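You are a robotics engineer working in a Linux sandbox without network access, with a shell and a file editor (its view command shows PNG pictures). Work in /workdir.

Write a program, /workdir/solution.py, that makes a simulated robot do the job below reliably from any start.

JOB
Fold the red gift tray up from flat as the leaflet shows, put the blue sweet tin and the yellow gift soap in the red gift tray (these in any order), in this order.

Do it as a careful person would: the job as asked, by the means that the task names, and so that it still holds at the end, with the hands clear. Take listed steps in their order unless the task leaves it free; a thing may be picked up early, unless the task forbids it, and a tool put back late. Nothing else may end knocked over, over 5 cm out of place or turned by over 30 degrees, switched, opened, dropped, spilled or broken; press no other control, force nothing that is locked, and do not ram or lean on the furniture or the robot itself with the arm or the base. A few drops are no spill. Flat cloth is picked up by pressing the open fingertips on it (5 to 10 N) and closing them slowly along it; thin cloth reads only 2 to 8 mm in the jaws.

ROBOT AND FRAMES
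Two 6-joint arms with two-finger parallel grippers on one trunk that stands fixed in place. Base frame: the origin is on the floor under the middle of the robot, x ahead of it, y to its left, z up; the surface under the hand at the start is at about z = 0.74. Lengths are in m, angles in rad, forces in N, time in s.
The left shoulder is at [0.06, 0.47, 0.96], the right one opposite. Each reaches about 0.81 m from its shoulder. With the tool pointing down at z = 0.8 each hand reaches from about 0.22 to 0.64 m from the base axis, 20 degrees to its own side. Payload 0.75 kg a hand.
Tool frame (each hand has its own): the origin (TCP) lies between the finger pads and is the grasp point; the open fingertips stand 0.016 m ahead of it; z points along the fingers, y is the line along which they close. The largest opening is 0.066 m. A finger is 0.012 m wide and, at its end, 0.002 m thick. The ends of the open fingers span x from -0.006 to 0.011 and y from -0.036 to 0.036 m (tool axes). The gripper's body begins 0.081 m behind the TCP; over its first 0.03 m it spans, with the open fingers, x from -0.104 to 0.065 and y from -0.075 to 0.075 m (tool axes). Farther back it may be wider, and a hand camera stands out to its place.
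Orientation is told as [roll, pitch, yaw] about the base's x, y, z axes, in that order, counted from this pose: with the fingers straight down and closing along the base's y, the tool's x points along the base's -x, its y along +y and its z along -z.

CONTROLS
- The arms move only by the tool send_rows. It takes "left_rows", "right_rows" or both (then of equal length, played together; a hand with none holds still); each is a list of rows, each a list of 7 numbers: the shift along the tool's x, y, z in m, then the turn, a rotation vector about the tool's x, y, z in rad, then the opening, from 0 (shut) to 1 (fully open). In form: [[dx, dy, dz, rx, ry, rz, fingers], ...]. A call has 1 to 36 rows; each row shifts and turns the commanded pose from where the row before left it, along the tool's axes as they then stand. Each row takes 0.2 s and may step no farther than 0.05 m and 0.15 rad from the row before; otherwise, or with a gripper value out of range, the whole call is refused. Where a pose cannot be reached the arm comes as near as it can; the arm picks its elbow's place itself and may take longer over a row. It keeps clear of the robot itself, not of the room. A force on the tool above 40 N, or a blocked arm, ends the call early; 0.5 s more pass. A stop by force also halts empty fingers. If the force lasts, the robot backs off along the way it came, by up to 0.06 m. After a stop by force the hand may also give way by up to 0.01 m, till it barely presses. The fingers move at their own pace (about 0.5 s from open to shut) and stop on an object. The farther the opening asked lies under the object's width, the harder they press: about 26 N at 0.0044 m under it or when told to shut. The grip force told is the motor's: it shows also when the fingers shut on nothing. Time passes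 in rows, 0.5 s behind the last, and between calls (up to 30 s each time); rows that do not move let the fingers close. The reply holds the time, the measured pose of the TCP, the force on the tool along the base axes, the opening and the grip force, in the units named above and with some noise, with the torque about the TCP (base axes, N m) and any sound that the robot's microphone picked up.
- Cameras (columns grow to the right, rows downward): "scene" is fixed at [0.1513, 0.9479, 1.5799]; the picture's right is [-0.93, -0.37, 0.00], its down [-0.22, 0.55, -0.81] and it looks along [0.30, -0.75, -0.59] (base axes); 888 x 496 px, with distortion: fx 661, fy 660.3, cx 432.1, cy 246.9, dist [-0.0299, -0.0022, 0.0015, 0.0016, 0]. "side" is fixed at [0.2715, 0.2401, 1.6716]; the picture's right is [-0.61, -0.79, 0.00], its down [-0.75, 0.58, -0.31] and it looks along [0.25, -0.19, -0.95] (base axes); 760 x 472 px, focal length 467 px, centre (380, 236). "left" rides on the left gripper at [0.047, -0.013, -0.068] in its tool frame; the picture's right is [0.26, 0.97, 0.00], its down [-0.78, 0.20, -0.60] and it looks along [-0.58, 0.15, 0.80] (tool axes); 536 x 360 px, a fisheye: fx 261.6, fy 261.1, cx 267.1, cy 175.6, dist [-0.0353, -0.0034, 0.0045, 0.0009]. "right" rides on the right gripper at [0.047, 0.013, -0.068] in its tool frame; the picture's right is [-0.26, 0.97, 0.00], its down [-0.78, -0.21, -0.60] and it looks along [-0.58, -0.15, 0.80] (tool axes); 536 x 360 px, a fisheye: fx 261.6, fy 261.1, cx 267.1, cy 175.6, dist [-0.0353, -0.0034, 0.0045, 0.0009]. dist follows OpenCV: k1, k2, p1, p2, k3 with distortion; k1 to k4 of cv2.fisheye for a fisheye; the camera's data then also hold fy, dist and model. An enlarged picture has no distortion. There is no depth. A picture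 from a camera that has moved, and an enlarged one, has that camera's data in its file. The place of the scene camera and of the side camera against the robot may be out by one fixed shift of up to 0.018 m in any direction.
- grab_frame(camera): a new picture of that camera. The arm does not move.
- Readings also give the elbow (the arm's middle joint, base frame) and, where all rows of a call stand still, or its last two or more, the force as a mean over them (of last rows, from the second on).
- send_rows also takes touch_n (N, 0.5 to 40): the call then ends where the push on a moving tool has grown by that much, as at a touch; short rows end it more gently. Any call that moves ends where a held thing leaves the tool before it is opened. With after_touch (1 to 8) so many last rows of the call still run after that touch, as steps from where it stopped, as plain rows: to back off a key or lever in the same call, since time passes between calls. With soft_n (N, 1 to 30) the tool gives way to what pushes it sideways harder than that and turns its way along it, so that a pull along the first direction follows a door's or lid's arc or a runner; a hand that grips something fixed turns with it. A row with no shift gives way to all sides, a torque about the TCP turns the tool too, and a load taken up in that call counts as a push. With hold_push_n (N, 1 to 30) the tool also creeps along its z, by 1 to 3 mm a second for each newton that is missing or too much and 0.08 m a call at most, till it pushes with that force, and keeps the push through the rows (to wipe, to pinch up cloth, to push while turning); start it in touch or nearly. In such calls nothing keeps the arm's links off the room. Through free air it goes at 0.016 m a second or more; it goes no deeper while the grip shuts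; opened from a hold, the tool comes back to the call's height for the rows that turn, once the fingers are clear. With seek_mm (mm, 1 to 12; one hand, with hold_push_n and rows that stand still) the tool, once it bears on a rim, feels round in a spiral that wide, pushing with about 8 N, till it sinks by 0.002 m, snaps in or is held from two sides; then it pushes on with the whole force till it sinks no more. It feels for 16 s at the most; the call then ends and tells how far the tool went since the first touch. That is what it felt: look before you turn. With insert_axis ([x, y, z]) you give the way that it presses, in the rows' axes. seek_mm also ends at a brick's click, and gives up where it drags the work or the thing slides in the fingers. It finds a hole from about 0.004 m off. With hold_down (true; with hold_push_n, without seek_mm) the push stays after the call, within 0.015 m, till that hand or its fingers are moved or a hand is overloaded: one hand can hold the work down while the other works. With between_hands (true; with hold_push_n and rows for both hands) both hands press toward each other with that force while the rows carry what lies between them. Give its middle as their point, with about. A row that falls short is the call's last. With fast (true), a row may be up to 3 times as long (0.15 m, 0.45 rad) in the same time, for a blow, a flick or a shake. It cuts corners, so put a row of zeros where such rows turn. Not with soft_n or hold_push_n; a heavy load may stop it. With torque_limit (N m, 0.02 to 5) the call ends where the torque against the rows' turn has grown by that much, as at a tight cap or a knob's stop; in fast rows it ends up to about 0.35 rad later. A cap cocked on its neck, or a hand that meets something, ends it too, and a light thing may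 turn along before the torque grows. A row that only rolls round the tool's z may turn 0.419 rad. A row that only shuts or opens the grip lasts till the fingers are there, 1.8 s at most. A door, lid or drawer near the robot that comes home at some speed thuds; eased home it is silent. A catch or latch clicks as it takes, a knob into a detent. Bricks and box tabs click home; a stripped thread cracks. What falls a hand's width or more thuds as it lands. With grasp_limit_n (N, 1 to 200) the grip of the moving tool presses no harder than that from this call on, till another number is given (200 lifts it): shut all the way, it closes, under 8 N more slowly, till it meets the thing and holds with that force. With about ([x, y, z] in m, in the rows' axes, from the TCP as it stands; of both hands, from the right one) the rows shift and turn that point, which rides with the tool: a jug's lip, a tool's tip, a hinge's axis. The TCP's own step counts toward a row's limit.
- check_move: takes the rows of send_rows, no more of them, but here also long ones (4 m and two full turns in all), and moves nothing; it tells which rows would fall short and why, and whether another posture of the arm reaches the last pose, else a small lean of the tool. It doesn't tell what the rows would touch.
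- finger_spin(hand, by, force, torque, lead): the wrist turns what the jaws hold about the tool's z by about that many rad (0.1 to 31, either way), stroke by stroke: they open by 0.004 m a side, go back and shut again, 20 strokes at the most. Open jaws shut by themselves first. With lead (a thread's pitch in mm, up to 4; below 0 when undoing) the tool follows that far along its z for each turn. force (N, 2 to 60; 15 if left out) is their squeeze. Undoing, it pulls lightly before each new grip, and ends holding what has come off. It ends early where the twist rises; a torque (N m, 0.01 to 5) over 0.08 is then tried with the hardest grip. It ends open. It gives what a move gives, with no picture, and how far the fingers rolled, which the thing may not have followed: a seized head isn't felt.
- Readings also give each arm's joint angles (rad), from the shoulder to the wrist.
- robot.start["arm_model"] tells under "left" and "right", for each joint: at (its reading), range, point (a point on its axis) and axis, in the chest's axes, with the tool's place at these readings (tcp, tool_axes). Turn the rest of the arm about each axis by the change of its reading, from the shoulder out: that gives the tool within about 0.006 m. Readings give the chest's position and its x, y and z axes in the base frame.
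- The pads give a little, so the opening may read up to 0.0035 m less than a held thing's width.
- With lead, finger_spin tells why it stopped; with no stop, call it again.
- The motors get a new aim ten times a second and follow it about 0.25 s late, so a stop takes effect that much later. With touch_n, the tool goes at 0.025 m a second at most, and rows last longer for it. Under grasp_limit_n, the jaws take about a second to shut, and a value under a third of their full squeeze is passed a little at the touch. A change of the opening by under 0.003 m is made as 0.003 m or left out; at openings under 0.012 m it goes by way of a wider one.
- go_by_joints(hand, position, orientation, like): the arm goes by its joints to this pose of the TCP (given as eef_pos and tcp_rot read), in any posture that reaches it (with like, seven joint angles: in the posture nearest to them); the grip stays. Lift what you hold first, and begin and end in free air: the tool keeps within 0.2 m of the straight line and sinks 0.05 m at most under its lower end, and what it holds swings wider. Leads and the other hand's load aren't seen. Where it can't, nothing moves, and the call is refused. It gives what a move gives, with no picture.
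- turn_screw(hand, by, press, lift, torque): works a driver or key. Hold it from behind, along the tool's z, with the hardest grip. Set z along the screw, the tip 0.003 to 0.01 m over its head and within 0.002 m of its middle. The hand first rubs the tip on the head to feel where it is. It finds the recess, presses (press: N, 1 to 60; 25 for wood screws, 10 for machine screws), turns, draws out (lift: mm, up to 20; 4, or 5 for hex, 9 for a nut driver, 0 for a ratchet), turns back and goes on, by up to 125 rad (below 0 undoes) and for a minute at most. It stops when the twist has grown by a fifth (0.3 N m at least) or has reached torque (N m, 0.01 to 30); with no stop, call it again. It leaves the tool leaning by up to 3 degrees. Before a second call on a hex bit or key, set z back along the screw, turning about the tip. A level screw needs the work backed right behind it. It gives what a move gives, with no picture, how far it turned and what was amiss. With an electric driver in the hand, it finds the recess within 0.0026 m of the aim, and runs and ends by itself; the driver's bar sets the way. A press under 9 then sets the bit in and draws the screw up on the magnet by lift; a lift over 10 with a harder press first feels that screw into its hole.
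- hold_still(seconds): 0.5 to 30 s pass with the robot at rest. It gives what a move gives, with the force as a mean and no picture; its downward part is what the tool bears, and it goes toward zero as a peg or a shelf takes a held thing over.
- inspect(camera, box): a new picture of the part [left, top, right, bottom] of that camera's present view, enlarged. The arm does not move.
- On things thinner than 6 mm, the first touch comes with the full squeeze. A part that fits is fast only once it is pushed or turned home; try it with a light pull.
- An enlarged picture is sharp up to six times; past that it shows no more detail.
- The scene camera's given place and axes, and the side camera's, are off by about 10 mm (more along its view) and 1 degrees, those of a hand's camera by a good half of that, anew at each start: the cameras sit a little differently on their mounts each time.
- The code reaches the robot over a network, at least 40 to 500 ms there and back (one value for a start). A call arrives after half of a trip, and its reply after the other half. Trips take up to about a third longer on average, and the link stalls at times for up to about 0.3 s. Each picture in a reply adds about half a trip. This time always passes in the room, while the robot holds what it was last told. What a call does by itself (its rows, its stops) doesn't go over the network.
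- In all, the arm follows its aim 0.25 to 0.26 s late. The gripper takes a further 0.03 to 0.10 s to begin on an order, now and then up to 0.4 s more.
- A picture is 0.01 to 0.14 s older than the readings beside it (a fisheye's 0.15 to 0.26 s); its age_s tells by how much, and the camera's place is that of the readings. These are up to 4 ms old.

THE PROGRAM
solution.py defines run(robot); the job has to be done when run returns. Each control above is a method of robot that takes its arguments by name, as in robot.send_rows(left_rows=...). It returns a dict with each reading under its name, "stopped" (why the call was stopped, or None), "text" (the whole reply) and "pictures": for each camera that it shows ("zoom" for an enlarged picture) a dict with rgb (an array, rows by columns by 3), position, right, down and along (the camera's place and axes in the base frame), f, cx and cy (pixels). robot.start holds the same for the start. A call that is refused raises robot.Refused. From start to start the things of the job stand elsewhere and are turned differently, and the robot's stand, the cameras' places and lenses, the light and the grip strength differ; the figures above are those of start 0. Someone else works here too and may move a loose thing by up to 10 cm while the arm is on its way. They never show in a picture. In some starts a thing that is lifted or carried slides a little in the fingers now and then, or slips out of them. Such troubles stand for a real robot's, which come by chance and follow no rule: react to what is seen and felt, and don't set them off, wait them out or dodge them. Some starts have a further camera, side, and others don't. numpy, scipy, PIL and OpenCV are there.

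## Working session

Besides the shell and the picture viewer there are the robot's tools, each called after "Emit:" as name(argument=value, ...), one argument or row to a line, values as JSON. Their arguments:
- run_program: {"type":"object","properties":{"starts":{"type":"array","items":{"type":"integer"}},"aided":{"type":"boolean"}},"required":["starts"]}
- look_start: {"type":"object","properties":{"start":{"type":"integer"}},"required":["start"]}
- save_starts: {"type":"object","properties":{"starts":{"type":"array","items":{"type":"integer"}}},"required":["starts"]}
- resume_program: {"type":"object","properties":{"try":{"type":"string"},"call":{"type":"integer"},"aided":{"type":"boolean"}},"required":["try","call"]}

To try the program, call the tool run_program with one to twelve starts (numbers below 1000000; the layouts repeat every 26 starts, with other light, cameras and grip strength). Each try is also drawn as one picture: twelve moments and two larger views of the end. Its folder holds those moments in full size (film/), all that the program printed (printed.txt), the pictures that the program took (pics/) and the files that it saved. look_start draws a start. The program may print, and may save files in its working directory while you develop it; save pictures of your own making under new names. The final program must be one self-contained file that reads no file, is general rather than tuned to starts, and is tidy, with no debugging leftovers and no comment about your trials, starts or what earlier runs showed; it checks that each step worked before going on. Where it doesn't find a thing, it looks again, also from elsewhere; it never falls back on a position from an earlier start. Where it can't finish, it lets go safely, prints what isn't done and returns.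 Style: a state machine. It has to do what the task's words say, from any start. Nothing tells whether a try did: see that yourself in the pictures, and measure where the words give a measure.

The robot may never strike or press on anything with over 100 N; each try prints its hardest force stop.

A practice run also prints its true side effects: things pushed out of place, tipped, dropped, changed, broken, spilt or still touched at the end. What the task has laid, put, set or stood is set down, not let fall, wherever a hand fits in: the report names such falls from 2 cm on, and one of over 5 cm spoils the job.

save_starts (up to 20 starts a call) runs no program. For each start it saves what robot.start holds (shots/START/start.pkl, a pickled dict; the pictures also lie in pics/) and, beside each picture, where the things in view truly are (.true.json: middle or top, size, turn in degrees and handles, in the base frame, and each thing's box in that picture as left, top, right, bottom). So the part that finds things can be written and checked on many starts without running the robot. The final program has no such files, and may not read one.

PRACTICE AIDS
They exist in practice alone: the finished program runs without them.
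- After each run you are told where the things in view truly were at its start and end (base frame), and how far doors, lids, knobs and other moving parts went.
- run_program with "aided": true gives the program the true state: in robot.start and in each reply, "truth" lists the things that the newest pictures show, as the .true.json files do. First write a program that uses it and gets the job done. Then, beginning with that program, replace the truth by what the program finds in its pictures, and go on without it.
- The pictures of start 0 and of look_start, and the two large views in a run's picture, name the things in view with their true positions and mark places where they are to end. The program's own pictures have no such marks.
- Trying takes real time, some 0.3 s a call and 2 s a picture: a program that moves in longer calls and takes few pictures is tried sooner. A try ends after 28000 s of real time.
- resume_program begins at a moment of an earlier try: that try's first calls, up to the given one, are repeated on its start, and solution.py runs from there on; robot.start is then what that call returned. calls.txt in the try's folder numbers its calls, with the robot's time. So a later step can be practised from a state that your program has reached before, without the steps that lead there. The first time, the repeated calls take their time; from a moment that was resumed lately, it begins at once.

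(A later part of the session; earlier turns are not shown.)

Emit:
run_program(
  starts=[0,1,5,8],
  aided=true,
)

```text
start 0: the program ran to its end; ended at 566 s after 258 calls; force stops 0; side effects: none; picture: runs/053_start0/film.png
truly, at the start (base frame, m): red gift tray middle [0.483, 0.043, 0.741], turned 62.0 degrees; blue sweet tin middle [0.573, 0.367, 0.76], turned 164.0 degrees; red gift tray inside top [0.48, 0.045, 0.742], turned 62.0 degrees; yellow gift soap middle [0.567, -0.242, 0.756], turned -6.0 degrees; red gift tray left inner wall middle [0.393, -0.123, 0.741], turned to 0.0 degrees (shut 90.0, open 0.0); red gift tray left back ear middle [0.335, -0.031, 0.741], turned to 0.0 degrees (shut 90.0, open 0.0); red gift tray left wall top middle [0.407, -0.098, 0.741], turned to 0.0 degrees (shut 90.0, open 0.0); red gift tray left outer wall middle [0.42, -0.073, 0.741], turned to 0.0 degrees (shut 90.0, open 0.0); red gift tray left front ear middle [0.503, -0.122, 0.741], turned to 0.0 degrees (shut 90.0, open 0.0); red gift tray back wall middle [0.398, 0.089, 0.741], turned to 0.0 degrees (shut 90.0, open 0.0); red gift tray right back ear middle [0.463, 0.207, 0.741], turned to 0.0 degrees (shut 90.0, open 0.0); red gift tray front wall middle [0.569, -0.004, 0.741], turned to 0.0 degrees (shut 90.0, open 0.0); red gift tray right outer wall middle [0.546, 0.159, 0.741], turned to 0.0 degrees (shut 90.0, open 0.0); red gift tray right wall top middle [0.559, 0.184, 0.741], turned to 0.0 degrees (shut 90.0, open 0.0); red gift tray right inner wall middle [0.573, 0.208, 0.741], turned to 0.0 degrees (shut 90.0, open 0.0)
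truly, at the end (base frame, m): red gift tray middle [0.426, 0.022, 0.741], turned 85.0 degrees; blue sweet tin middle [0.573, 0.367, 0.76], turned 164.0 degrees; red gift tray inside top [0.422, 0.022, 0.742], turned 85.0 degrees; yellow gift soap middle [0.519, -0.332, 0.756], turned 0.0 degrees; red gift tray right back ear middle [0.343, 0.165, 0.743], turned to 0.0 degrees (shut 90.0, open 0.0); red gift tray left inner wall middle [0.41, -0.165, 0.741], turned to 0.0 degrees (shut 90.0, open 0.0); red gift tray left back ear middle [0.319, -0.104, 0.743], turned to 0.0 degrees (shut 90.0, open 0.0); red gift tray right inner wall middle [0.443, 0.21, 0.741], turned to 0.1 degrees (shut 90.0, open 0.0); red gift tray left wall top middle [0.412, -0.138, 0.741], turned to -0.0 degrees (shut 90.0, open 0.0); red gift tray right wall top middle [0.44, 0.182, 0.741], turned to -0.1 degrees (shut 90.0, open 0.0); red gift tray right outer wall middle [0.438, 0.154, 0.741], turned to -0.0 degrees (shut 90.0, open 0.0); red gift tray left outer wall middle [0.415, -0.109, 0.741], turned to 0.0 degrees (shut 90.0, open 0.0); red gift tray back wall middle [0.33, 0.031, 0.743], turned to 5.1 degrees (shut 90.0, open 0.0); red gift tray left front ear middle [0.51, -0.121, 0.741], turned to 0.0 degrees (shut 90.0, open 0.0); red gift tray right front ear middle [0.533, 0.148, 0.741], turned to 0.1 degrees (shut 90.0, open 0.0); red gift tray front wall middle [0.523, 0.014, 0.741], turned to 0.0 degrees (shut 90.0, open 0.0)
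truly, parts that move: red gift tray left inner wall turns from 90 (shut) to 0 (open) degrees: 0 at the start, 0 to 0.1 on the way, 0 at the end; red gift tray left back ear turns from 90 (shut) to 0 (open) degrees: 0 at the start, 0 to 0 on the way, 0 at the end; red gift tray left wall top turns from 90 (shut) to 0 (open) degrees: 0 at the start, -0.1 to 0 on the way, -0 at the end; red gift tray left outer wall turns from 90 (shut) to 0 (open) degrees: 0 at the start, 0 to 0.1 on the way, 0 at the end; red gift tray left front ear turns from 90 (shut) to 0 (open) degrees: 0 at the start, 0 to 0 on the way, 0 at the end; red gift tray back wall turns from 90 (shut) to 0 (open) degrees: 0 at the start, 0 to 7.7 on the way, 5.1 at the end; red gift tray right back ear turns from 90 (shut) to 0 (open) degrees: 0 at the start, 0 to 0 on the way, 0 at the end; red gift tray front wall turns from 90 (shut) to 0 (open) degrees: 0 at the start, 0 to 0 on the way, 0 at the end

start 1: the program ran to its end; ended at 662 s after 297 calls; force stops 0; side effects: none; picture: runs/053_start1/film.png
truly, at the start (base frame, m): red gift tray middle [0.446, 0.099, 0.741], turned 52.0 degrees; blue sweet tin middle [0.534, 0.347, 0.76], turned -130.0 degrees; red gift tray inside top [0.443, 0.101, 0.742], turned 52.0 degrees; yellow gift soap middle [0.546, -0.254, 0.756], turned -120.0 degrees; red gift tray right back ear middle [0.456, 0.264, 0.741], turned to 0.0 degrees (shut 90.0, open 0.0); red gift tray right inner wall middle [0.563, 0.246, 0.741], turned to 0.0 degrees (shut 90.0, open 0.0); red gift tray right wall top middle [0.546, 0.224, 0.741], turned to 0.0 degrees (shut 90.0, open 0.0); red gift tray left inner wall middle [0.329, -0.048,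 0.741], turned to 0.0 degrees (shut 90.0, open 0.0); red gift tray right outer wall middle [0.528, 0.202, 0.741], turned to 0.0 degrees (shut 90.0, open 0.0); red gift tray left wall top middle [0.346, -0.027, 0.741], turned to 0.0 degrees (shut 90.0, open 0.0); red gift tray left outer wall middle [0.364, -0.004, 0.741], turned to 0.0 degrees (shut 90.0, open 0.0); red gift tray left front ear middle [0.437, -0.066, 0.741], turned to 0.0 degrees (shut 90.0, open 0.0); red gift tray left back ear middle [0.287, 0.053, 0.741], turned to 0.0 degrees (shut 90.0, open 0.0); red gift tray back wall middle [0.37, 0.159, 0.741], turned to 0.0 degrees (shut 90.0, open 0.0); red gift tray right front ear middle [0.605, 0.145, 0.741], turned to 0.0 degrees (shut 90.0, open 0.0); red gift tray front wall middle [0.522, 0.038, 0.741], turned to 0.0 degrees (shut 90.0, open 0.0)
truly, at the end (base frame, m): red gift tray middle [0.494, 0.006, 0.741], turned 85.0 degrees; blue sweet tin middle [0.534, 0.347, 0.76], turned -130.0 degrees; red gift tray inside top [0.49, 0.006, 0.742], turned 85.0 degrees; yellow gift soap middle [0.517, -0.332, 0.756], turned -180.0 degrees; red gift tray right back ear middle [0.412, 0.149, 0.745], turned to 1.1 degrees (shut 90.0, open 0.0); red gift tray left back ear middle [0.386, -0.12, 0.745], turned to -0.1 degrees (shut 90.0, open 0.0); red gift tray left inner wall middle [0.476, -0.182, 0.741], turned to 0.2 degrees (shut 90.0, open 0.0); red gift tray left wall top middle [0.478, -0.154, 0.741], turned to 0.0 degrees (shut 90.0, open 0.0); red gift tray right inner wall middle [0.511, 0.193, 0.742], turned to 0.1 degrees (shut 90.0, open 0.0); red gift tray left outer wall middle [0.481, -0.126, 0.741], turned to 0.1 degrees (shut 90.0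, open 0.0); red gift tray right wall top middle [0.509, 0.165, 0.741], turned to -0.1 degrees (shut 90.0, open 0.0); red gift tray right outer wall middle [0.506, 0.137, 0.741], turned to 0.5 degrees (shut 90.0, open 0.0); red gift tray back wall middle [0.397, 0.015, 0.745], turned to 8.3 degrees (shut 90.0, open 0.0); red gift tray left front ear middle [0.576, -0.138, 0.741], turned to 0.0 degrees (shut 90.0, open 0.0); red gift tray right front ear middle [0.602, 0.131, 0.742], turned to 1.0 degrees (shut 90.0, open 0.0); red gift tray front wall middle [0.59, -0.004, 0.741], turned to 0.6 degrees (shut 90.0, open 0.0)
truly, parts that move: red gift tray right back ear turns from 90 (shut) to 0 (open) degrees: 0 at the start, 0 to 1.1 on the way, 1.1 at the end; red gift tray right inner wall turns from 90 (shut) to 0 (open) degrees: 0 at the start, 0 to 0.2 on the way, 0.1 at the end; red gift tray right wall top turns from 90 (shut) to 0 (open) degrees: 0 at the start, -0.2 to 0 on the way, -0.1 at the end; red gift tray left inner wall turns from 90 (shut) to 0 (open) degrees: 0 at the start, 0 to 0.2 on the way, 0.2 at the end; red gift tray right outer wall turns from 90 (shut) to 0 (open) degrees: 0 at the start, 0 to 1.9 on the way, 0.5 at the end; red gift tray left wall top turns from 90 (shut) to 0 (open) degrees: 0 at the start, -0.1 to 0 on the way, 0 at the end; red gift tray left outer wall turns from 90 (shut) to 0 (open) degrees: 0 at the start, 0 to 0.1 on the way, 0.1 at the end; red gift tray left front ear turns from 90 (shut) to 0 (open) degrees: 0 at the start, 0 to 0.1 on the way, 0 at the end

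start 5: the program ran to its end; ended at 566 s after 254 calls; force stops 0; side effects: none; picture: runs/053_start5/film.png
truly, at the start (base frame, m): red gift tray middle [0.389, 0.203, 0.741], turned 93.0 degrees; blue sweet tin middle [0.663, 0.253, 0.76], turned 23.0 degrees; red gift tray inside top [0.385, 0.203, 0.742], turned 93.0 degrees; yellow gift soap middle [0.488, -0.236, 0.756], turned 95.0 degrees; red gift tray left inner wall middle [0.399, 0.015, 0.741], turned to 0.0 degrees (shut 90.0, open 0.0); red gift tray left wall top middle [0.398, 0.043, 0.741], turned to 0.0 degrees (shut 90.0, open 0.0); red gift tray left back ear middle [0.301, 0.063, 0.741], turned to 0.0 degrees (shut 90.0, open 0.0); red gift tray left outer wall middle [0.396, 0.071, 0.741], turned to 0.0 degrees (shut 90.0, open 0.0); red gift tray back wall middle [0.292, 0.197, 0.741], turned to -0.0 degrees (shut 90.0, open 0.0); red gift tray right outer wall middle [0.382, 0.335, 0.741], turned to 0.0 degrees (shut 90.0, open 0.0); red gift tray right back ear middle [0.286, 0.332, 0.741], turned to 0.0 degrees (shut 90.0, open 0.0); red gift tray left front ear middle [0.492, 0.073, 0.741], turned to 0.0 degrees (shut 90.0, open 0.0); red gift tray right wall top middle [0.38, 0.363, 0.741], turned to 0.0 degrees (shut 90.0, open 0.0); red gift tray front wall middle [0.486, 0.208, 0.741], turned to 0.0 degrees (shut 90.0, open 0.0); red gift tray right inner wall middle [0.379, 0.391, 0.741], turned to 0.0 degrees (shut 90.0, open 0.0); red gift tray right front ear middle [0.477, 0.343, 0.741], turned to 0.0 degrees (shut 90.0, open 0.0)
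truly, at the end (base frame, m): red gift tray middle [0.389, -0.04, 0.741], turned 64.0 degrees; blue sweet tin middle [0.663, 0.253, 0.76], turned 23.0 degrees; red gift tray inside top [0.385, -0.038, 0.742], turned 64.0 degrees; yellow gift soap middle [0.51, -0.332, 0.756], turned 1.0 degrees; red gift tray left inner wall middle [0.307, -0.21, 0.741], turned to 0.1 degrees (shut 90.0, open 0.0); red gift tray left wall top middle [0.319, -0.184, 0.741], turned to -0.0 degrees (shut 90.0, open 0.0); red gift tray left back ear middle [0.255, -0.126, 0.762], turned to 0.0 degrees (shut 90.0, open 0.0); red gift tray left outer wall middle [0.331, -0.159, 0.741], turned to 0.0 degrees (shut 90.0, open 0.0); red gift tray left front ear middle [0.416, -0.203, 0.742], turned to -0.1 degrees (shut 90.0, open 0.0); red gift tray right back ear middle [0.372, 0.118, 0.762], turned to -0.0 degrees (shut 90.0, open 0.0); red gift tray right inner wall middle [0.47, 0.13, 0.741], turned to 0.1 degrees (shut 90.0, open 0.0); red gift tray right wall top middle [0.458, 0.105, 0.741], turned to -0.1 degrees (shut 90.0, open 0.0); red gift tray back wall middle [0.313, -0.004, 0.764], turned to 60.8 degrees (shut 90.0, open 0.0); red gift tray right outer wall middle [0.446, 0.079, 0.741], turned to 0.0 degrees (shut 90.0, open 0.0); red gift tray front wall middle [0.476, -0.082, 0.742], turned to 3.1 degrees (shut 90.0, open 0.0); red gift tray right front ear middle [0.533, 0.041, 0.742], turned to 0.1 degrees (shut 90.0, open 0.0)
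truly, parts that move: red gift tray left inner wall turns from 90 (shut) to 0 (open) degrees: 0 at the start, 0 to 0.1 on the way, 0.1 at the end; red gift tray left wall top turns from 90 (shut) to 0 (open) degrees: 0 at the start, -0.1 to 0 on the way, -0 at the end; red gift tray left back ear turns from 90 (shut) to 0 (open) degrees: 0 at the start, 0 to 0 on the way, 0 at the end; red gift tray left outer wall turns from 90 (shut) to 0 (open) degrees: 0 at the start, 0 to 0.2 on the way, 0 at the end; red gift tray back wall turns from 90 (shut) to 0 (open) degrees: -0 at the start, -0 to 128.4 on the way, 60.8 at the end; red gift tray right outer wall turns from 90 (shut) to 0 (open) degrees: 0 at the start, 0 to 0.9 on the way, 0 at the end; red gift tray right back ear turns from 90 (shut) to 0 (open) degrees: 0 at the start, -0.1 to 0 on the way, -0 at the end; red gift tray left front ear turns from 90 (shut) to 0 (open) degrees: 0 at the start, -0.1 to 0.1 on the way, -0.1 at the end

start 8: the program ran to its end; ended at 350 s after 148 calls; force stops 0; side effects: none; picture: runs/053_start8/film.png
truly, at the start (base frame, m): red gift tray middle [0.419, 0.028, 0.741], turned 112.0 degrees; blue sweet tin middle [0.679, 0.221, 0.76], turned 138.0 degrees; red gift tray inside top [0.416, 0.026, 0.742], turned 112.0 degrees; yellow gift soap middle [0.561, -0.246, 0.756], turned -50.0 degrees; watch pillow middle [0.43, 0.695, 0.758], turned -90.0 degrees; ring pad middle [0.43, 0.605, 0.758], turned -90.0 degrees; lantern panel middle [0.609, -0.74, 0.796], turned -90.0 degrees; lantern panel middle [0.646, -0.74, 0.796], turned -90.0 degrees; teal box lid middle [0.575, 0.65, 0.763], turned -90.0 degrees; battery candle middle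 [0.62, -0.61, 0.768], turned -90.0 degrees; lantern panel middle [0.683, -0.74, 0.796], turned -90.0 degrees; panel rack middle [0.665, -0.74, 0.752], turned -90.0 degrees
truly, at the end (base frame, m): red gift tray middle [0.422, 0.015, 0.741], turned 94.0 degrees; blue sweet tin middle [0.679, 0.221, 0.76], turned 138.0 degrees; red gift tray inside top [0.418, 0.015, 0.742], turned 94.0 degrees; yellow gift soap middle [0.504, -0.344, 0.756], turned 0.0 degrees; red gift tray right back ear middle [0.318, 0.144, 0.741], turned to 0.0 degrees (shut 90.0, open 0.0); red gift tray right inner wall middle [0.409, 0.203, 0.741], turned to 0.1 degrees (shut 90.0, open 0.0); red gift tray right wall top middle [0.411, 0.175, 0.741], turned to -0.0 degrees (shut 90.0, open 0.0); red gift tray right outer wall middle [0.413, 0.147, 0.741], turned to -0.0 degrees (shut 90.0, open 0.0); red gift tray left back ear middle [0.337, -0.126, 0.741], turned to 0.0 degrees (shut 90.0, open 0.0); red gift tray back wall middle [0.326, 0.009, 0.741], turned to 0.0 degrees (shut 90.0, open 0.0); red gift tray right front ear middle [0.508, 0.157, 0.741], turned to 0.0 degrees (shut 90.0, open 0.0); red gift tray left inner wall middle [0.436, -0.172, 0.741], turned to 0.1 degrees (shut 90.0, open 0.0); red gift tray left wall top middle [0.434, -0.144, 0.741], turned to -0.1 degrees (shut 90.0, open 0.0); red gift tray left outer wall middle [0.432, -0.116, 0.741], turned to 0.0 degrees (shut 90.0, open 0.0); red gift tray front wall middle [0.519, 0.022, 0.741], turned to 0.0 degrees (shut 90.0, open 0.0); red gift tray left front ear middle [0.527, -0.113, 0.741], turned to 0.0 degrees (shut 90.0, open 0.0)
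truly, parts that move: red gift tray right inner wall turns from 90 (shut) to 0 (open) degrees: 0 at the start, 0 to 0.1 on the way, 0.1 at the end; red gift tray right wall top turns from 90 (shut) to 0 (open) degrees: 0 at the start, -0.1 to 0 on the way, -0 at the end; red gift tray right outer wall turns from 90 (shut) to 0 (open) degrees: 0 at the start, 0 to 0 on the way, -0 at the end; red gift tray right front ear turns from 90 (shut) to 0 (open) degrees: 0 at the start, 0 to 0 on the way, 0 at the end; red gift tray left back ear turns from 90 (shut) to 0 (open) degrees: 0 at the start, 0 to 0 on the way, 0 at the end; red gift tray right back ear turns from 90 (shut) to 0 (open) degrees: 0 at the start, 0 to 0 on the way, 0 at the end; red gift tray left inner wall turns from 90 (shut) to 0 (open) degrees: 0 at the start, 0 to 0.2 on the way, 0.1 at the end; red gift tray left wall top turns from 90 (shut) to 0 (open) degrees: 0 at the start, -0.1 to 0 on the way, -0.1 at the end
```

```bash
cd /workdir; ls; wc -l src/*.py; cat src/build.sh 2>/dev/null || cat build.sh; ls runs | tail -8
```

```text
dev
pics
runs
shots
solution.py
src
start0
  408 src/a_arm.py
   37 src/b2_cal.py
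  342 src/b_vision.py
  599 src/c_steps.py
    2 src/d_run.py
   91 src/dev.py
   21 src/k1.py
    9 src/k2.py
   41 src/mock.py
   22 src/tv1.py
   15 src/tv2.py
 1587 total
#!/bin/bash
# usage: build.sh final | build.sh 'python lines for the dev harness'
cd /workdir/src
if [ "$1" = final ]; then cat a_arm.py b_vision.py b2_cal.py c_steps.py d_run.py > ../solution.py
else cat a_arm.py b_vision.py b2_cal.py c_steps.py d_run.py dev.py > ../solution.py; echo "$1" >> ../solution.py; fi
python -m py_compile ../solution.py && rm -rf ../__pycache__
052_start0
052_start1
052_start2
052_start5
053_start0
053_start1
053_start5
053_start8
```

```bash
cd /workdir; cat src/a_arm.py
```

```text
"""Folds the red gift tray up from its flat blank and puts the sweet tin and the gift soap in it.

The job is a state machine (class Job). Its hub, 'survey', measures the tray and the two gifts in
fresh pictures and picks the first step that is still open, so every step is checked before the
next one begins, and a step that did not hold is simply done again.
"""
import re
from collections import Counter
from dataclasses import dataclass, replace
from itertools import product

import cv2
import numpy as np
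from scipy.optimize import least_squares
from scipy.spatial import cKDTree
from scipy.spatial.transform import Rotation

# ------------------------------------------------------------------------------------ geometry

HANDS = ('left', 'right')
SIDE = {'left': 1, 'right': -1}
OTHER = {'left': 'right', 'right': 'left'}
AHEAD, LEFT, UP = np.eye(3)
TABLE = 0.74
OPEN = 0.066
TIP = np.array([0.0025, 0.0, 0.016])        # middle between the fingertips, in the tool frame
FINGERS_DOWN = np.diag([-1.0, 1.0, -1.0])
DEG = np.pi / 180


class Trouble(Exception):
    """A step cannot go on; the job lets go, looks again and decides anew."""


def norm(vector):
    return float(np.linalg.norm(vector))


def unit(vector):
    return np.asarray(vector, float) / max(norm(vector), 1e-9)


def turned(rotation_vector):
    return cv2.Rodrigues(np.asarray(rotation_vector, float))[0]


def turn_of(matrix):
    return Rotation.from_matrix(matrix).as_rotvec()


def pointing(fingers, closing):
    """The tool's axes for fingers that point one way and close along another."""
    z = unit(fingers)
    y = unit(closing - z * (closing @ z))
    return np.column_stack([np.cross(y, z), y, z])


@dataclass(frozen=True)
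class Pose:
    """Where the fingertips are to be, how far apart, and with what force they are to push."""
    tip: np.ndarray
    rot: np.ndarray
    width: float = 0.0
    force: np.ndarray = 0.0

    def but(self, shift=0.0, **changes):
        return replace(self, **{'tip': self.tip + shift, **changes})

    def finger(self, toward):
        """The tip of the finger that lies on the given side."""
        closing = self.rot[:, 1]
        return self.tip + np.sign(closing @ toward) * closing * self.width / 2

    def by_finger(self, toward):
        """This pose, shifted so that the finger on the given side stands where the middle was."""
        return self.but(self.tip - self.finger(toward))

    def blend(self, other, share):
        return Pose(self.tip + share * (other.tip - self.tip),
                    self.rot @ turned(share * turn_of(self.rot.T @ other.rot)),
                    self.width + share * (other.width - self.width),
                    self.force + share * (other.force - self.force))


class Frame:
    """Axes on the table top: x across the tray, away from the robot; y along it, to the left."""

    def __init__(self, x, y, yaw):
        self.yaw = yaw
        self.origin = np.array([x, y, TABLE])
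        self.axes = turned(UP * yaw)
        self.across, self.along = self.axes.T[:2]

    def at(self, x, y, z):
        return self.origin + self.axes @ (x, y, z)

    def local(self, point):
        return (point - self.origin) @ self.axes

    def blend(self, other, share):
        x, y, _ = self.origin + share * (other.origin - self.origin)
        return Frame(x, y, self.yaw + share * (other.yaw - self.yaw))


# ---------------------------------------------------------------------------------------- arms

def box_surface(*spans):
    grid = np.meshgrid(*[np.linspace(a, b, int((b - a) / 0.008) + 2) for a, b in spans])
    points = np.stack([g.ravel() for g in grid], 1)
    return points[np.any([np.isclose(points[:, i], e) for i, s in enumerate(spans) for e in s], 0)]


GRIPPER_BODY = np.vstack([box_surface((-0.022, 0.022), (-0.075, 0.075), (-0.100, -0.072)),
                          box_surface((0.030, 0.065), (-0.030, 0.030), (-0.100, -0.060)),
                          box_surface((-0.104, -0.020), (-0.028, 0.028), (-0.140, -0.085)),
                          box_surface((-0.035, 0.035), (-0.040, 0.040), (-0.220, -0.100))]) - TIP
FINGER = np.array([(side * (0.006 + 0.29 * min(back, 0.065)), y, -back)
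                   for back in np.linspace(0, 0.088, 15) for side in (-1, 0, 1)
                   for y in (0.087 * back, 0.002 + min(0.47 * back, 0.03))])
JOINTS = [0, 1, 3, 4, 5, 6]                             # the third listed joint does not exist
STIFFNESS = np.array([100, 200, 300, 40, 60, 20.0])     # N m / rad
FRICTION_LAG = np.array([3, 15, 8, 5, 5, 4]) * 1e-3     # rad
SAG = np.array([-1, -7, 0, -3, -1, 0]) * 1e-3           # rad


def hand_points(pose):
    finger = FINGER + (0, pose.width / 2, 0)
    return np.vstack([GRIPPER_BODY, finger, finger * (1, -1, 1)]) @ pose.rot.T + pose.tip


def room_gap(pose):
    """The room between the gripper's body and the table, the leaflet and the robot's stand."""
    x, _, z = (GRIPPER_BODY @ pose.rot.T + pose.tip).T
    return np.min([z - TABLE, 0.61 + 0.45 * (z - TABLE) - x, np.maximum(x - 0.18, z - 0.86)])


class Arm:
    """One arm: its kinematics, the errors of its readings, and what it was last told."""

    def __init__(self, start, hand):
        model = start['arm_model'][hand]
        chest, axes = np.array(start['chest position']), np.array(start['chest axes'])
        self.hand = hand
        self.home = np.array(model['at'])[JOINTS]
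        self.limits = np.array(model['range'])[JOINTS].T
        self.points = np.array(model['point'])[JOINTS] @ axes + chest
        self.axes = np.array([unit(a) for a in np.array(model['axis'])[JOINTS] @ axes])
        self.tcp = np.array(model['tcp']) @ axes + chest
        self.rot = Rotation.from_matrix((np.array(model['tool_axes']) @ axes).T).as_matrix()
        self.shoulder = self.points[1]
        self.errors = np.zeros(15)      # joint offsets, base shift, camera shift, camera turn
        self.lead = {way: SAG + way * FRICTION_LAG for way in (1, -1)}
        self.take(start)
        self.resync()
        self.goal = self.pose
        picture = start['pictures'][hand]
        tcp, rot = self.read
        self.camera_place = (picture['position'] - tcp) @ rot
        self.camera_axes = rot.T @ camera_axes(picture)

    def chain(self, q):
        """The TCP, the tool's axes, and each joint's point and axis."""
        rot, shift, points, axes = np.eye(3), np.zeros(3), [], []
        for point, axis, angle in zip(self.points, self.axes, q - self.home):
            points.append(rot @ point + shift)
            axes.append(rot @ axis)
            rot = rot @ turned(axis * angle)
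            shift = points[-1] - rot @ point
        return rot @ self.tcp + shift, rot @ self.rot, np.array(points), np.array(axes)

    def solve(self, tcp, rot, q, offsets=0.0):
        """Joint readings near q that give this TCP, or None."""
        for _ in range(60):
            now, now_rot, points, axes = self.chain(q + offsets)
            miss = np.r_[tcp - now, 0.3 * cv2.Rodrigues(rot @ now_rot.T)[0].ravel()]
            if norm(miss) < 5e-5:
                break
            jacobian = np.vstack([np.cross(axes, now - points).T, 0.3 * axes.T])
            step = jacobian.T @ np.linalg.solve(jacobian @ jacobian.T + 2e-5 * np.eye(6), miss)
            q = np.clip(q + step * min(1, 0.4 / np.abs(step).max()), *self.limits)
        return q if norm(miss) < 1e-3 else None

    def true_pose(self, q, errors=None):
        errors = self.errors if errors is None else errors
        tcp, rot = self.chain(q + errors[:6])[:2]
        return Pose(tcp + rot @ TIP + errors[6:9], rot)

    def true_camera(self, q, errors=None):
        errors = self.errors if errors is None else errors
        pose = self.true_pose(q, errors)
        return (pose.tip + pose.rot @ (self.camera_place + errors[9:12] - TIP),
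                pose.rot @ turned(errors[12:]) @ self.camera_axes)

    def joints_for(self, pose, near=None):
        """Joint readings for a true pose, near the given ones or else with the elbow up."""
        tcp = pose.tip - pose.rot @ TIP - self.errors[6:9]
        if near is None:
            bearing = [np.arctan2(*(p - self.shoulder)[1::-1]) for p in (tcp, self.tcp)]
            near = np.array([self.home[0] + (bearing[0] - bearing[1]) * self.axes[0, 2],
                             0.5, 1.0, 0.0, 1.4, 0.0])
            _, rot, _, axes = self.chain(near)
            rest = rot.T @ pose.rot
            roll = np.arctan2(rest[1, 0] - rest[0, 1], rest[0, 0] + rest[1, 1])
            near[5] = np.clip(roll * np.sign(axes[5] @ rot[:, 2]), -3, 3)
        return self.solve(tcp, pose.rot, near, self.errors[:6])

    def command_for(self, q, force, sliding):
        """The TCP to ask for, so that the soft joints come to q and push with the force."""
        tcp, rot, points, axes = self.chain(q)
        torques = np.cross(axes, tcp + rot @ TIP - points) @ (force + np.zeros(3))
        lead = (self.lead[1] * (1 + sliding) + self.lead[-1] * (1 - sliding)) / 2
        return self.chain(q + torques / STIFFNESS + lead)[:2]

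    def learn_lag(self):
        """After a move through free air: adapts the lead that beats each joint's friction."""
        for way, lead in self.lead.items():
            lead += 0.6 * np.clip(self.q_goal - self.q, -0.01, 0.01) * (self.sliding == way)
            np.clip(lead, SAG + way * FRICTION_LAG - 0.015, SAG + way * FRICTION_LAG + 0.015, lead)

    def take(self, reply):
        def reading(name):
            return np.array(reply[f'{self.hand}_{name}'])
        self.read = (reading('eef_pos'),
                     Rotation.from_euler('xyz', reading('tcp_rot')).as_matrix() @ FINGERS_DOWN)
        q = reading('joint angles')[JOINTS]
        exact = self.solve(*self.read, q)
        self.q = q if exact is None else exact
        self.width = float(reading('gripper_width'))
        self.torque = reading('torque')

    def resync(self):
        """After a stop the robot takes the pose where it stands as the commanded one."""
        self.command, self.q_goal, self.sliding = self.read, self.q, np.zeros(6)

    def anchor(self):
        """Takes the place that the fingertips have really got to as the goal."""
        self.goal = self.goal.but(tip=self.pose.tip)
        q = self.joints_for(self.goal, self.q)
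        self.q_goal = self.q if q is None else q
        return self.goal

    @property
    def pose(self):
        return self.true_pose(self.q).but(width=min(self.width, OPEN))

    def solid(self, pose, q):
        """Points on the hand, and along the forearm."""
        points = self.chain(q)[2]
        return hand_points(pose), np.linspace(points[2], points[4], 12)


def arm_gap(one, other):
    (hand, forearm), (other_hand, other_forearm) = one, other
    tree, other_tree = cKDTree(hand), cKDTree(other_hand)
    return min(tree.query(other_hand, distance_upper_bound=0.1)[0].min(),
               tree.query(other_forearm)[0].min() - 0.045,
               other_tree.query(forearm)[0].min() - 0.045)


class Body:
    """Moves both arms along true fingertip poses."""

    def __init__(self, robot):
        self.robot = robot
        self.arms = {hand: Arm(robot.start, hand) for hand in HANDS}
        self.lost_hold = False

    def call(self, control, **arguments):
        try:
            reply = getattr(self.robot, control)(**arguments)
        except self.robot.Refused as refusal:
            raise Trouble(f'{control} was refused: {refusal}')
        if 'left_eef_pos' in reply:
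            for arm in self.arms.values():
                arm.take(reply)
        return reply

    def wait(self, seconds):
        self.call('hold_still', seconds=seconds)

    def margin(self, hand, poses, other=None):
        """How much room is left along these poses; negative where they are out of reach."""
        arm, fellow = self.arms[hand], self.arms[OTHER[hand]]
        q = fellow.q_goal if other is None else fellow.joints_for(other)
        if q is None:
            return -1.0
        obstacle, q, least = fellow.solid(other or fellow.goal, q), None, 0.03
        for pose in poses:
            q = arm.joints_for(pose, q)
            if q is None:
                return -1.0
            least = min(least, arm_gap(arm.solid(pose, q), obstacle), room_gap(pose) + 0.01,
                        0.01 + 0.05 * (arm.limits[1, 5] - abs(q[5])), 0.06 * (q[2] - 0.1))
        return least

    def move(self, paths, step=0.025, turn=0.11, unstick=True, dwell=2, rest=True, **options):
        """Takes each hand through its poses, in rows no longer than step and turn."""
        paths = {hand: [self.arms[hand].goal] + (path if isinstance(path, list) else [path])
                 for hand, path in paths.items()}
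        counts = np.max([[int(np.ceil(max(norm(b.tip - a.tip) / step, norm(b.force - a.force) / 6,
                                          norm(turn_of(a.rot.T @ b.rot)) / turn, 1) - 1e-6))
                          for a, b in zip(path, path[1:])] for path in paths.values()], 0)
        commands, ends = {}, {}
        for hand, path in paths.items():
            arm, commands[hand] = self.arms[hand], []
            q, sliding = arm.q_goal, arm.sliding
            for a, b, count in zip(path, path[1:], counts):
                for share in np.arange(1, count + 1) / count:
                    pose, before = a.blend(b, share), q
                    q = arm.joints_for(pose, q)
                    if q is None:
                        raise Trouble(f'the {hand} hand cannot reach {pose.tip.round(3)}')
                    sliding = np.clip((q - before) / 0.0015, -1, 1) * unstick
                    commands[hand].append((*arm.command_for(q, pose.force, sliding), pose.width))
            commands[hand] += commands[hand][-1:] * dwell
            commands[hand] += [(*arm.command_for(q, pose.force, 0), pose.width)] * rest
            ends[hand] = path[-1], q, sliding
        for hand, end in ends.items():
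            arm = self.arms[hand]
            arm.goal, arm.q_goal, arm.sliding = end
        self.play(commands, options)

    def play(self, commands, options):
        """Sends commanded poses as rows; goes on where a springy hold gave way."""
        total, done = len(next(iter(commands.values()))), 0
        idle = {hand: [(*arm.command, arm.goal.width)] * total for hand, arm in self.arms.items()}
        self.lost_hold = False
        while done < total:
            rows, sources = {hand: [] for hand in commands}, []
            while done < total:
                steps = {hand: (self.arms[hand].command, path[done])
                         for hand, path in commands.items()}
                parts = 1 + int(max(max(norm(b[0] - a[0]) / 0.049,
                                        norm(turn_of(a[1].T @ b[1])) / 0.149)
                                    for a, b in steps.values()))
                if len(sources) + parts > 36:
                    break
                for hand, ((tcp, rot), (new_tcp, new_rot, width)) in steps.items():
                    twist = turn_of(rot.T @ new_rot) / parts
                    for part in range(parts):
                        shift = (new_tcp - tcp) @ rot @ turned(twist * part) / parts
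                        rows[hand].append(np.r_[shift, twist, np.clip(width / OPEN, 0, 1)].tolist())
                    self.arms[hand].command = new_tcp, new_rot
                sources += [done] * parts
                done += 1
            reply = self.call('send_rows', **{f'{h}_rows': r for h, r in rows.items()}, **options)
            row = re.search(r'stopped in row (\d+)', reply['text'])
            if reply['stopped'] and row and 'held thing' in reply['text']:
                self.lost_hold = True
                done = max(0, min(sources[int(row.group(1)) - 1], total - 2))
                commands = {**idle, **commands}
                for arm in self.arms.values():
                    arm.command = arm.read
            elif reply['stopped'] or 'out of reach' in reply['text']:
                for hand, arm in self.arms.items():
                    if reply['stopped'] or f'{hand} hand out of reach' in reply['text']:
                        arm.resync()
                    arm.goal, arm.q_goal = arm.pose.but(width=arm.goal.width), arm.q
                raise Trouble(reply['stopped'] or 'a pose was out of reach')

    def grip(self, hand, width, limit=200):
        arm = self.arms[hand]
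        arm.goal = arm.goal.but(width=width)
        self.play({hand: [(*arm.command, width)]}, {'grasp_limit_n': limit})
        return arm.width

    def rise(self, hands, height=0.1):
        """Takes the force off and goes straight up."""
        slack = {hand: self.arms[hand].goal.but(force=0.0) for hand in hands}
        self.move({hand: [pose, above(pose, height)] for hand, pose in slack.items()},
                  dwell=0, rest=False)

    def fly(self, goals, height=0.1):
        """Rises, swings over to each goal along a line in joint space, and comes down on it."""
        paths = {}
        for hand, goal in goals.items():
            arm = self.arms[hand]
            first, last = above(arm.goal, height), above(goal, height)
            start, end = arm.joints_for(first, arm.q_goal), arm.joints_for(last)
            if start is None or end is None:
                raise Trouble(f'the {hand} hand finds no way to {goal.tip.round(3)}')
            paths[hand] = [first]
            for share in np.arange(1, 7) / 6:
                rot = arm.true_pose(start + share * (end - start)).rot
                paths[hand].append(first.blend(last, share).but(rot=rot))
                if arm.joints_for(paths[hand][-1], start + share * (end - start)) is None:
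                    paths[hand][-1] = paths[hand][-1].but(
                        tip=arm.true_pose(start + share * (end - start)).tip)
            paths[hand].append(goal)
        self.move(paths, step=0.04, turn=0.14)
        for hand in goals:
            self.arms[hand].learn_lag()

    def creep(self, goals, lead, tolerance=0.002):
        """Closes the level gap that friction leaves to each goal, by a lead at the most."""
        for _ in range(4):
            misses = {h: (goal.tip - self.arms[h].pose.tip) * (1, 1, 0) for h, goal in goals.items()}
            if max(map(norm, misses.values())) < tolerance:
                break
            ahead = {h: self.arms[h].goal.tip + misses[h] - goal.tip for h, goal in goals.items()}
            self.move({h: goal.but(unit(ahead[h]) * min(norm(ahead[h]), lead))
                       for h, goal in goals.items()}, step=0.004, unstick=False, rest=False)


def above(pose, height):
    return pose.but(UP * max(0, TABLE + height - pose.tip[2]), force=0.0)
```

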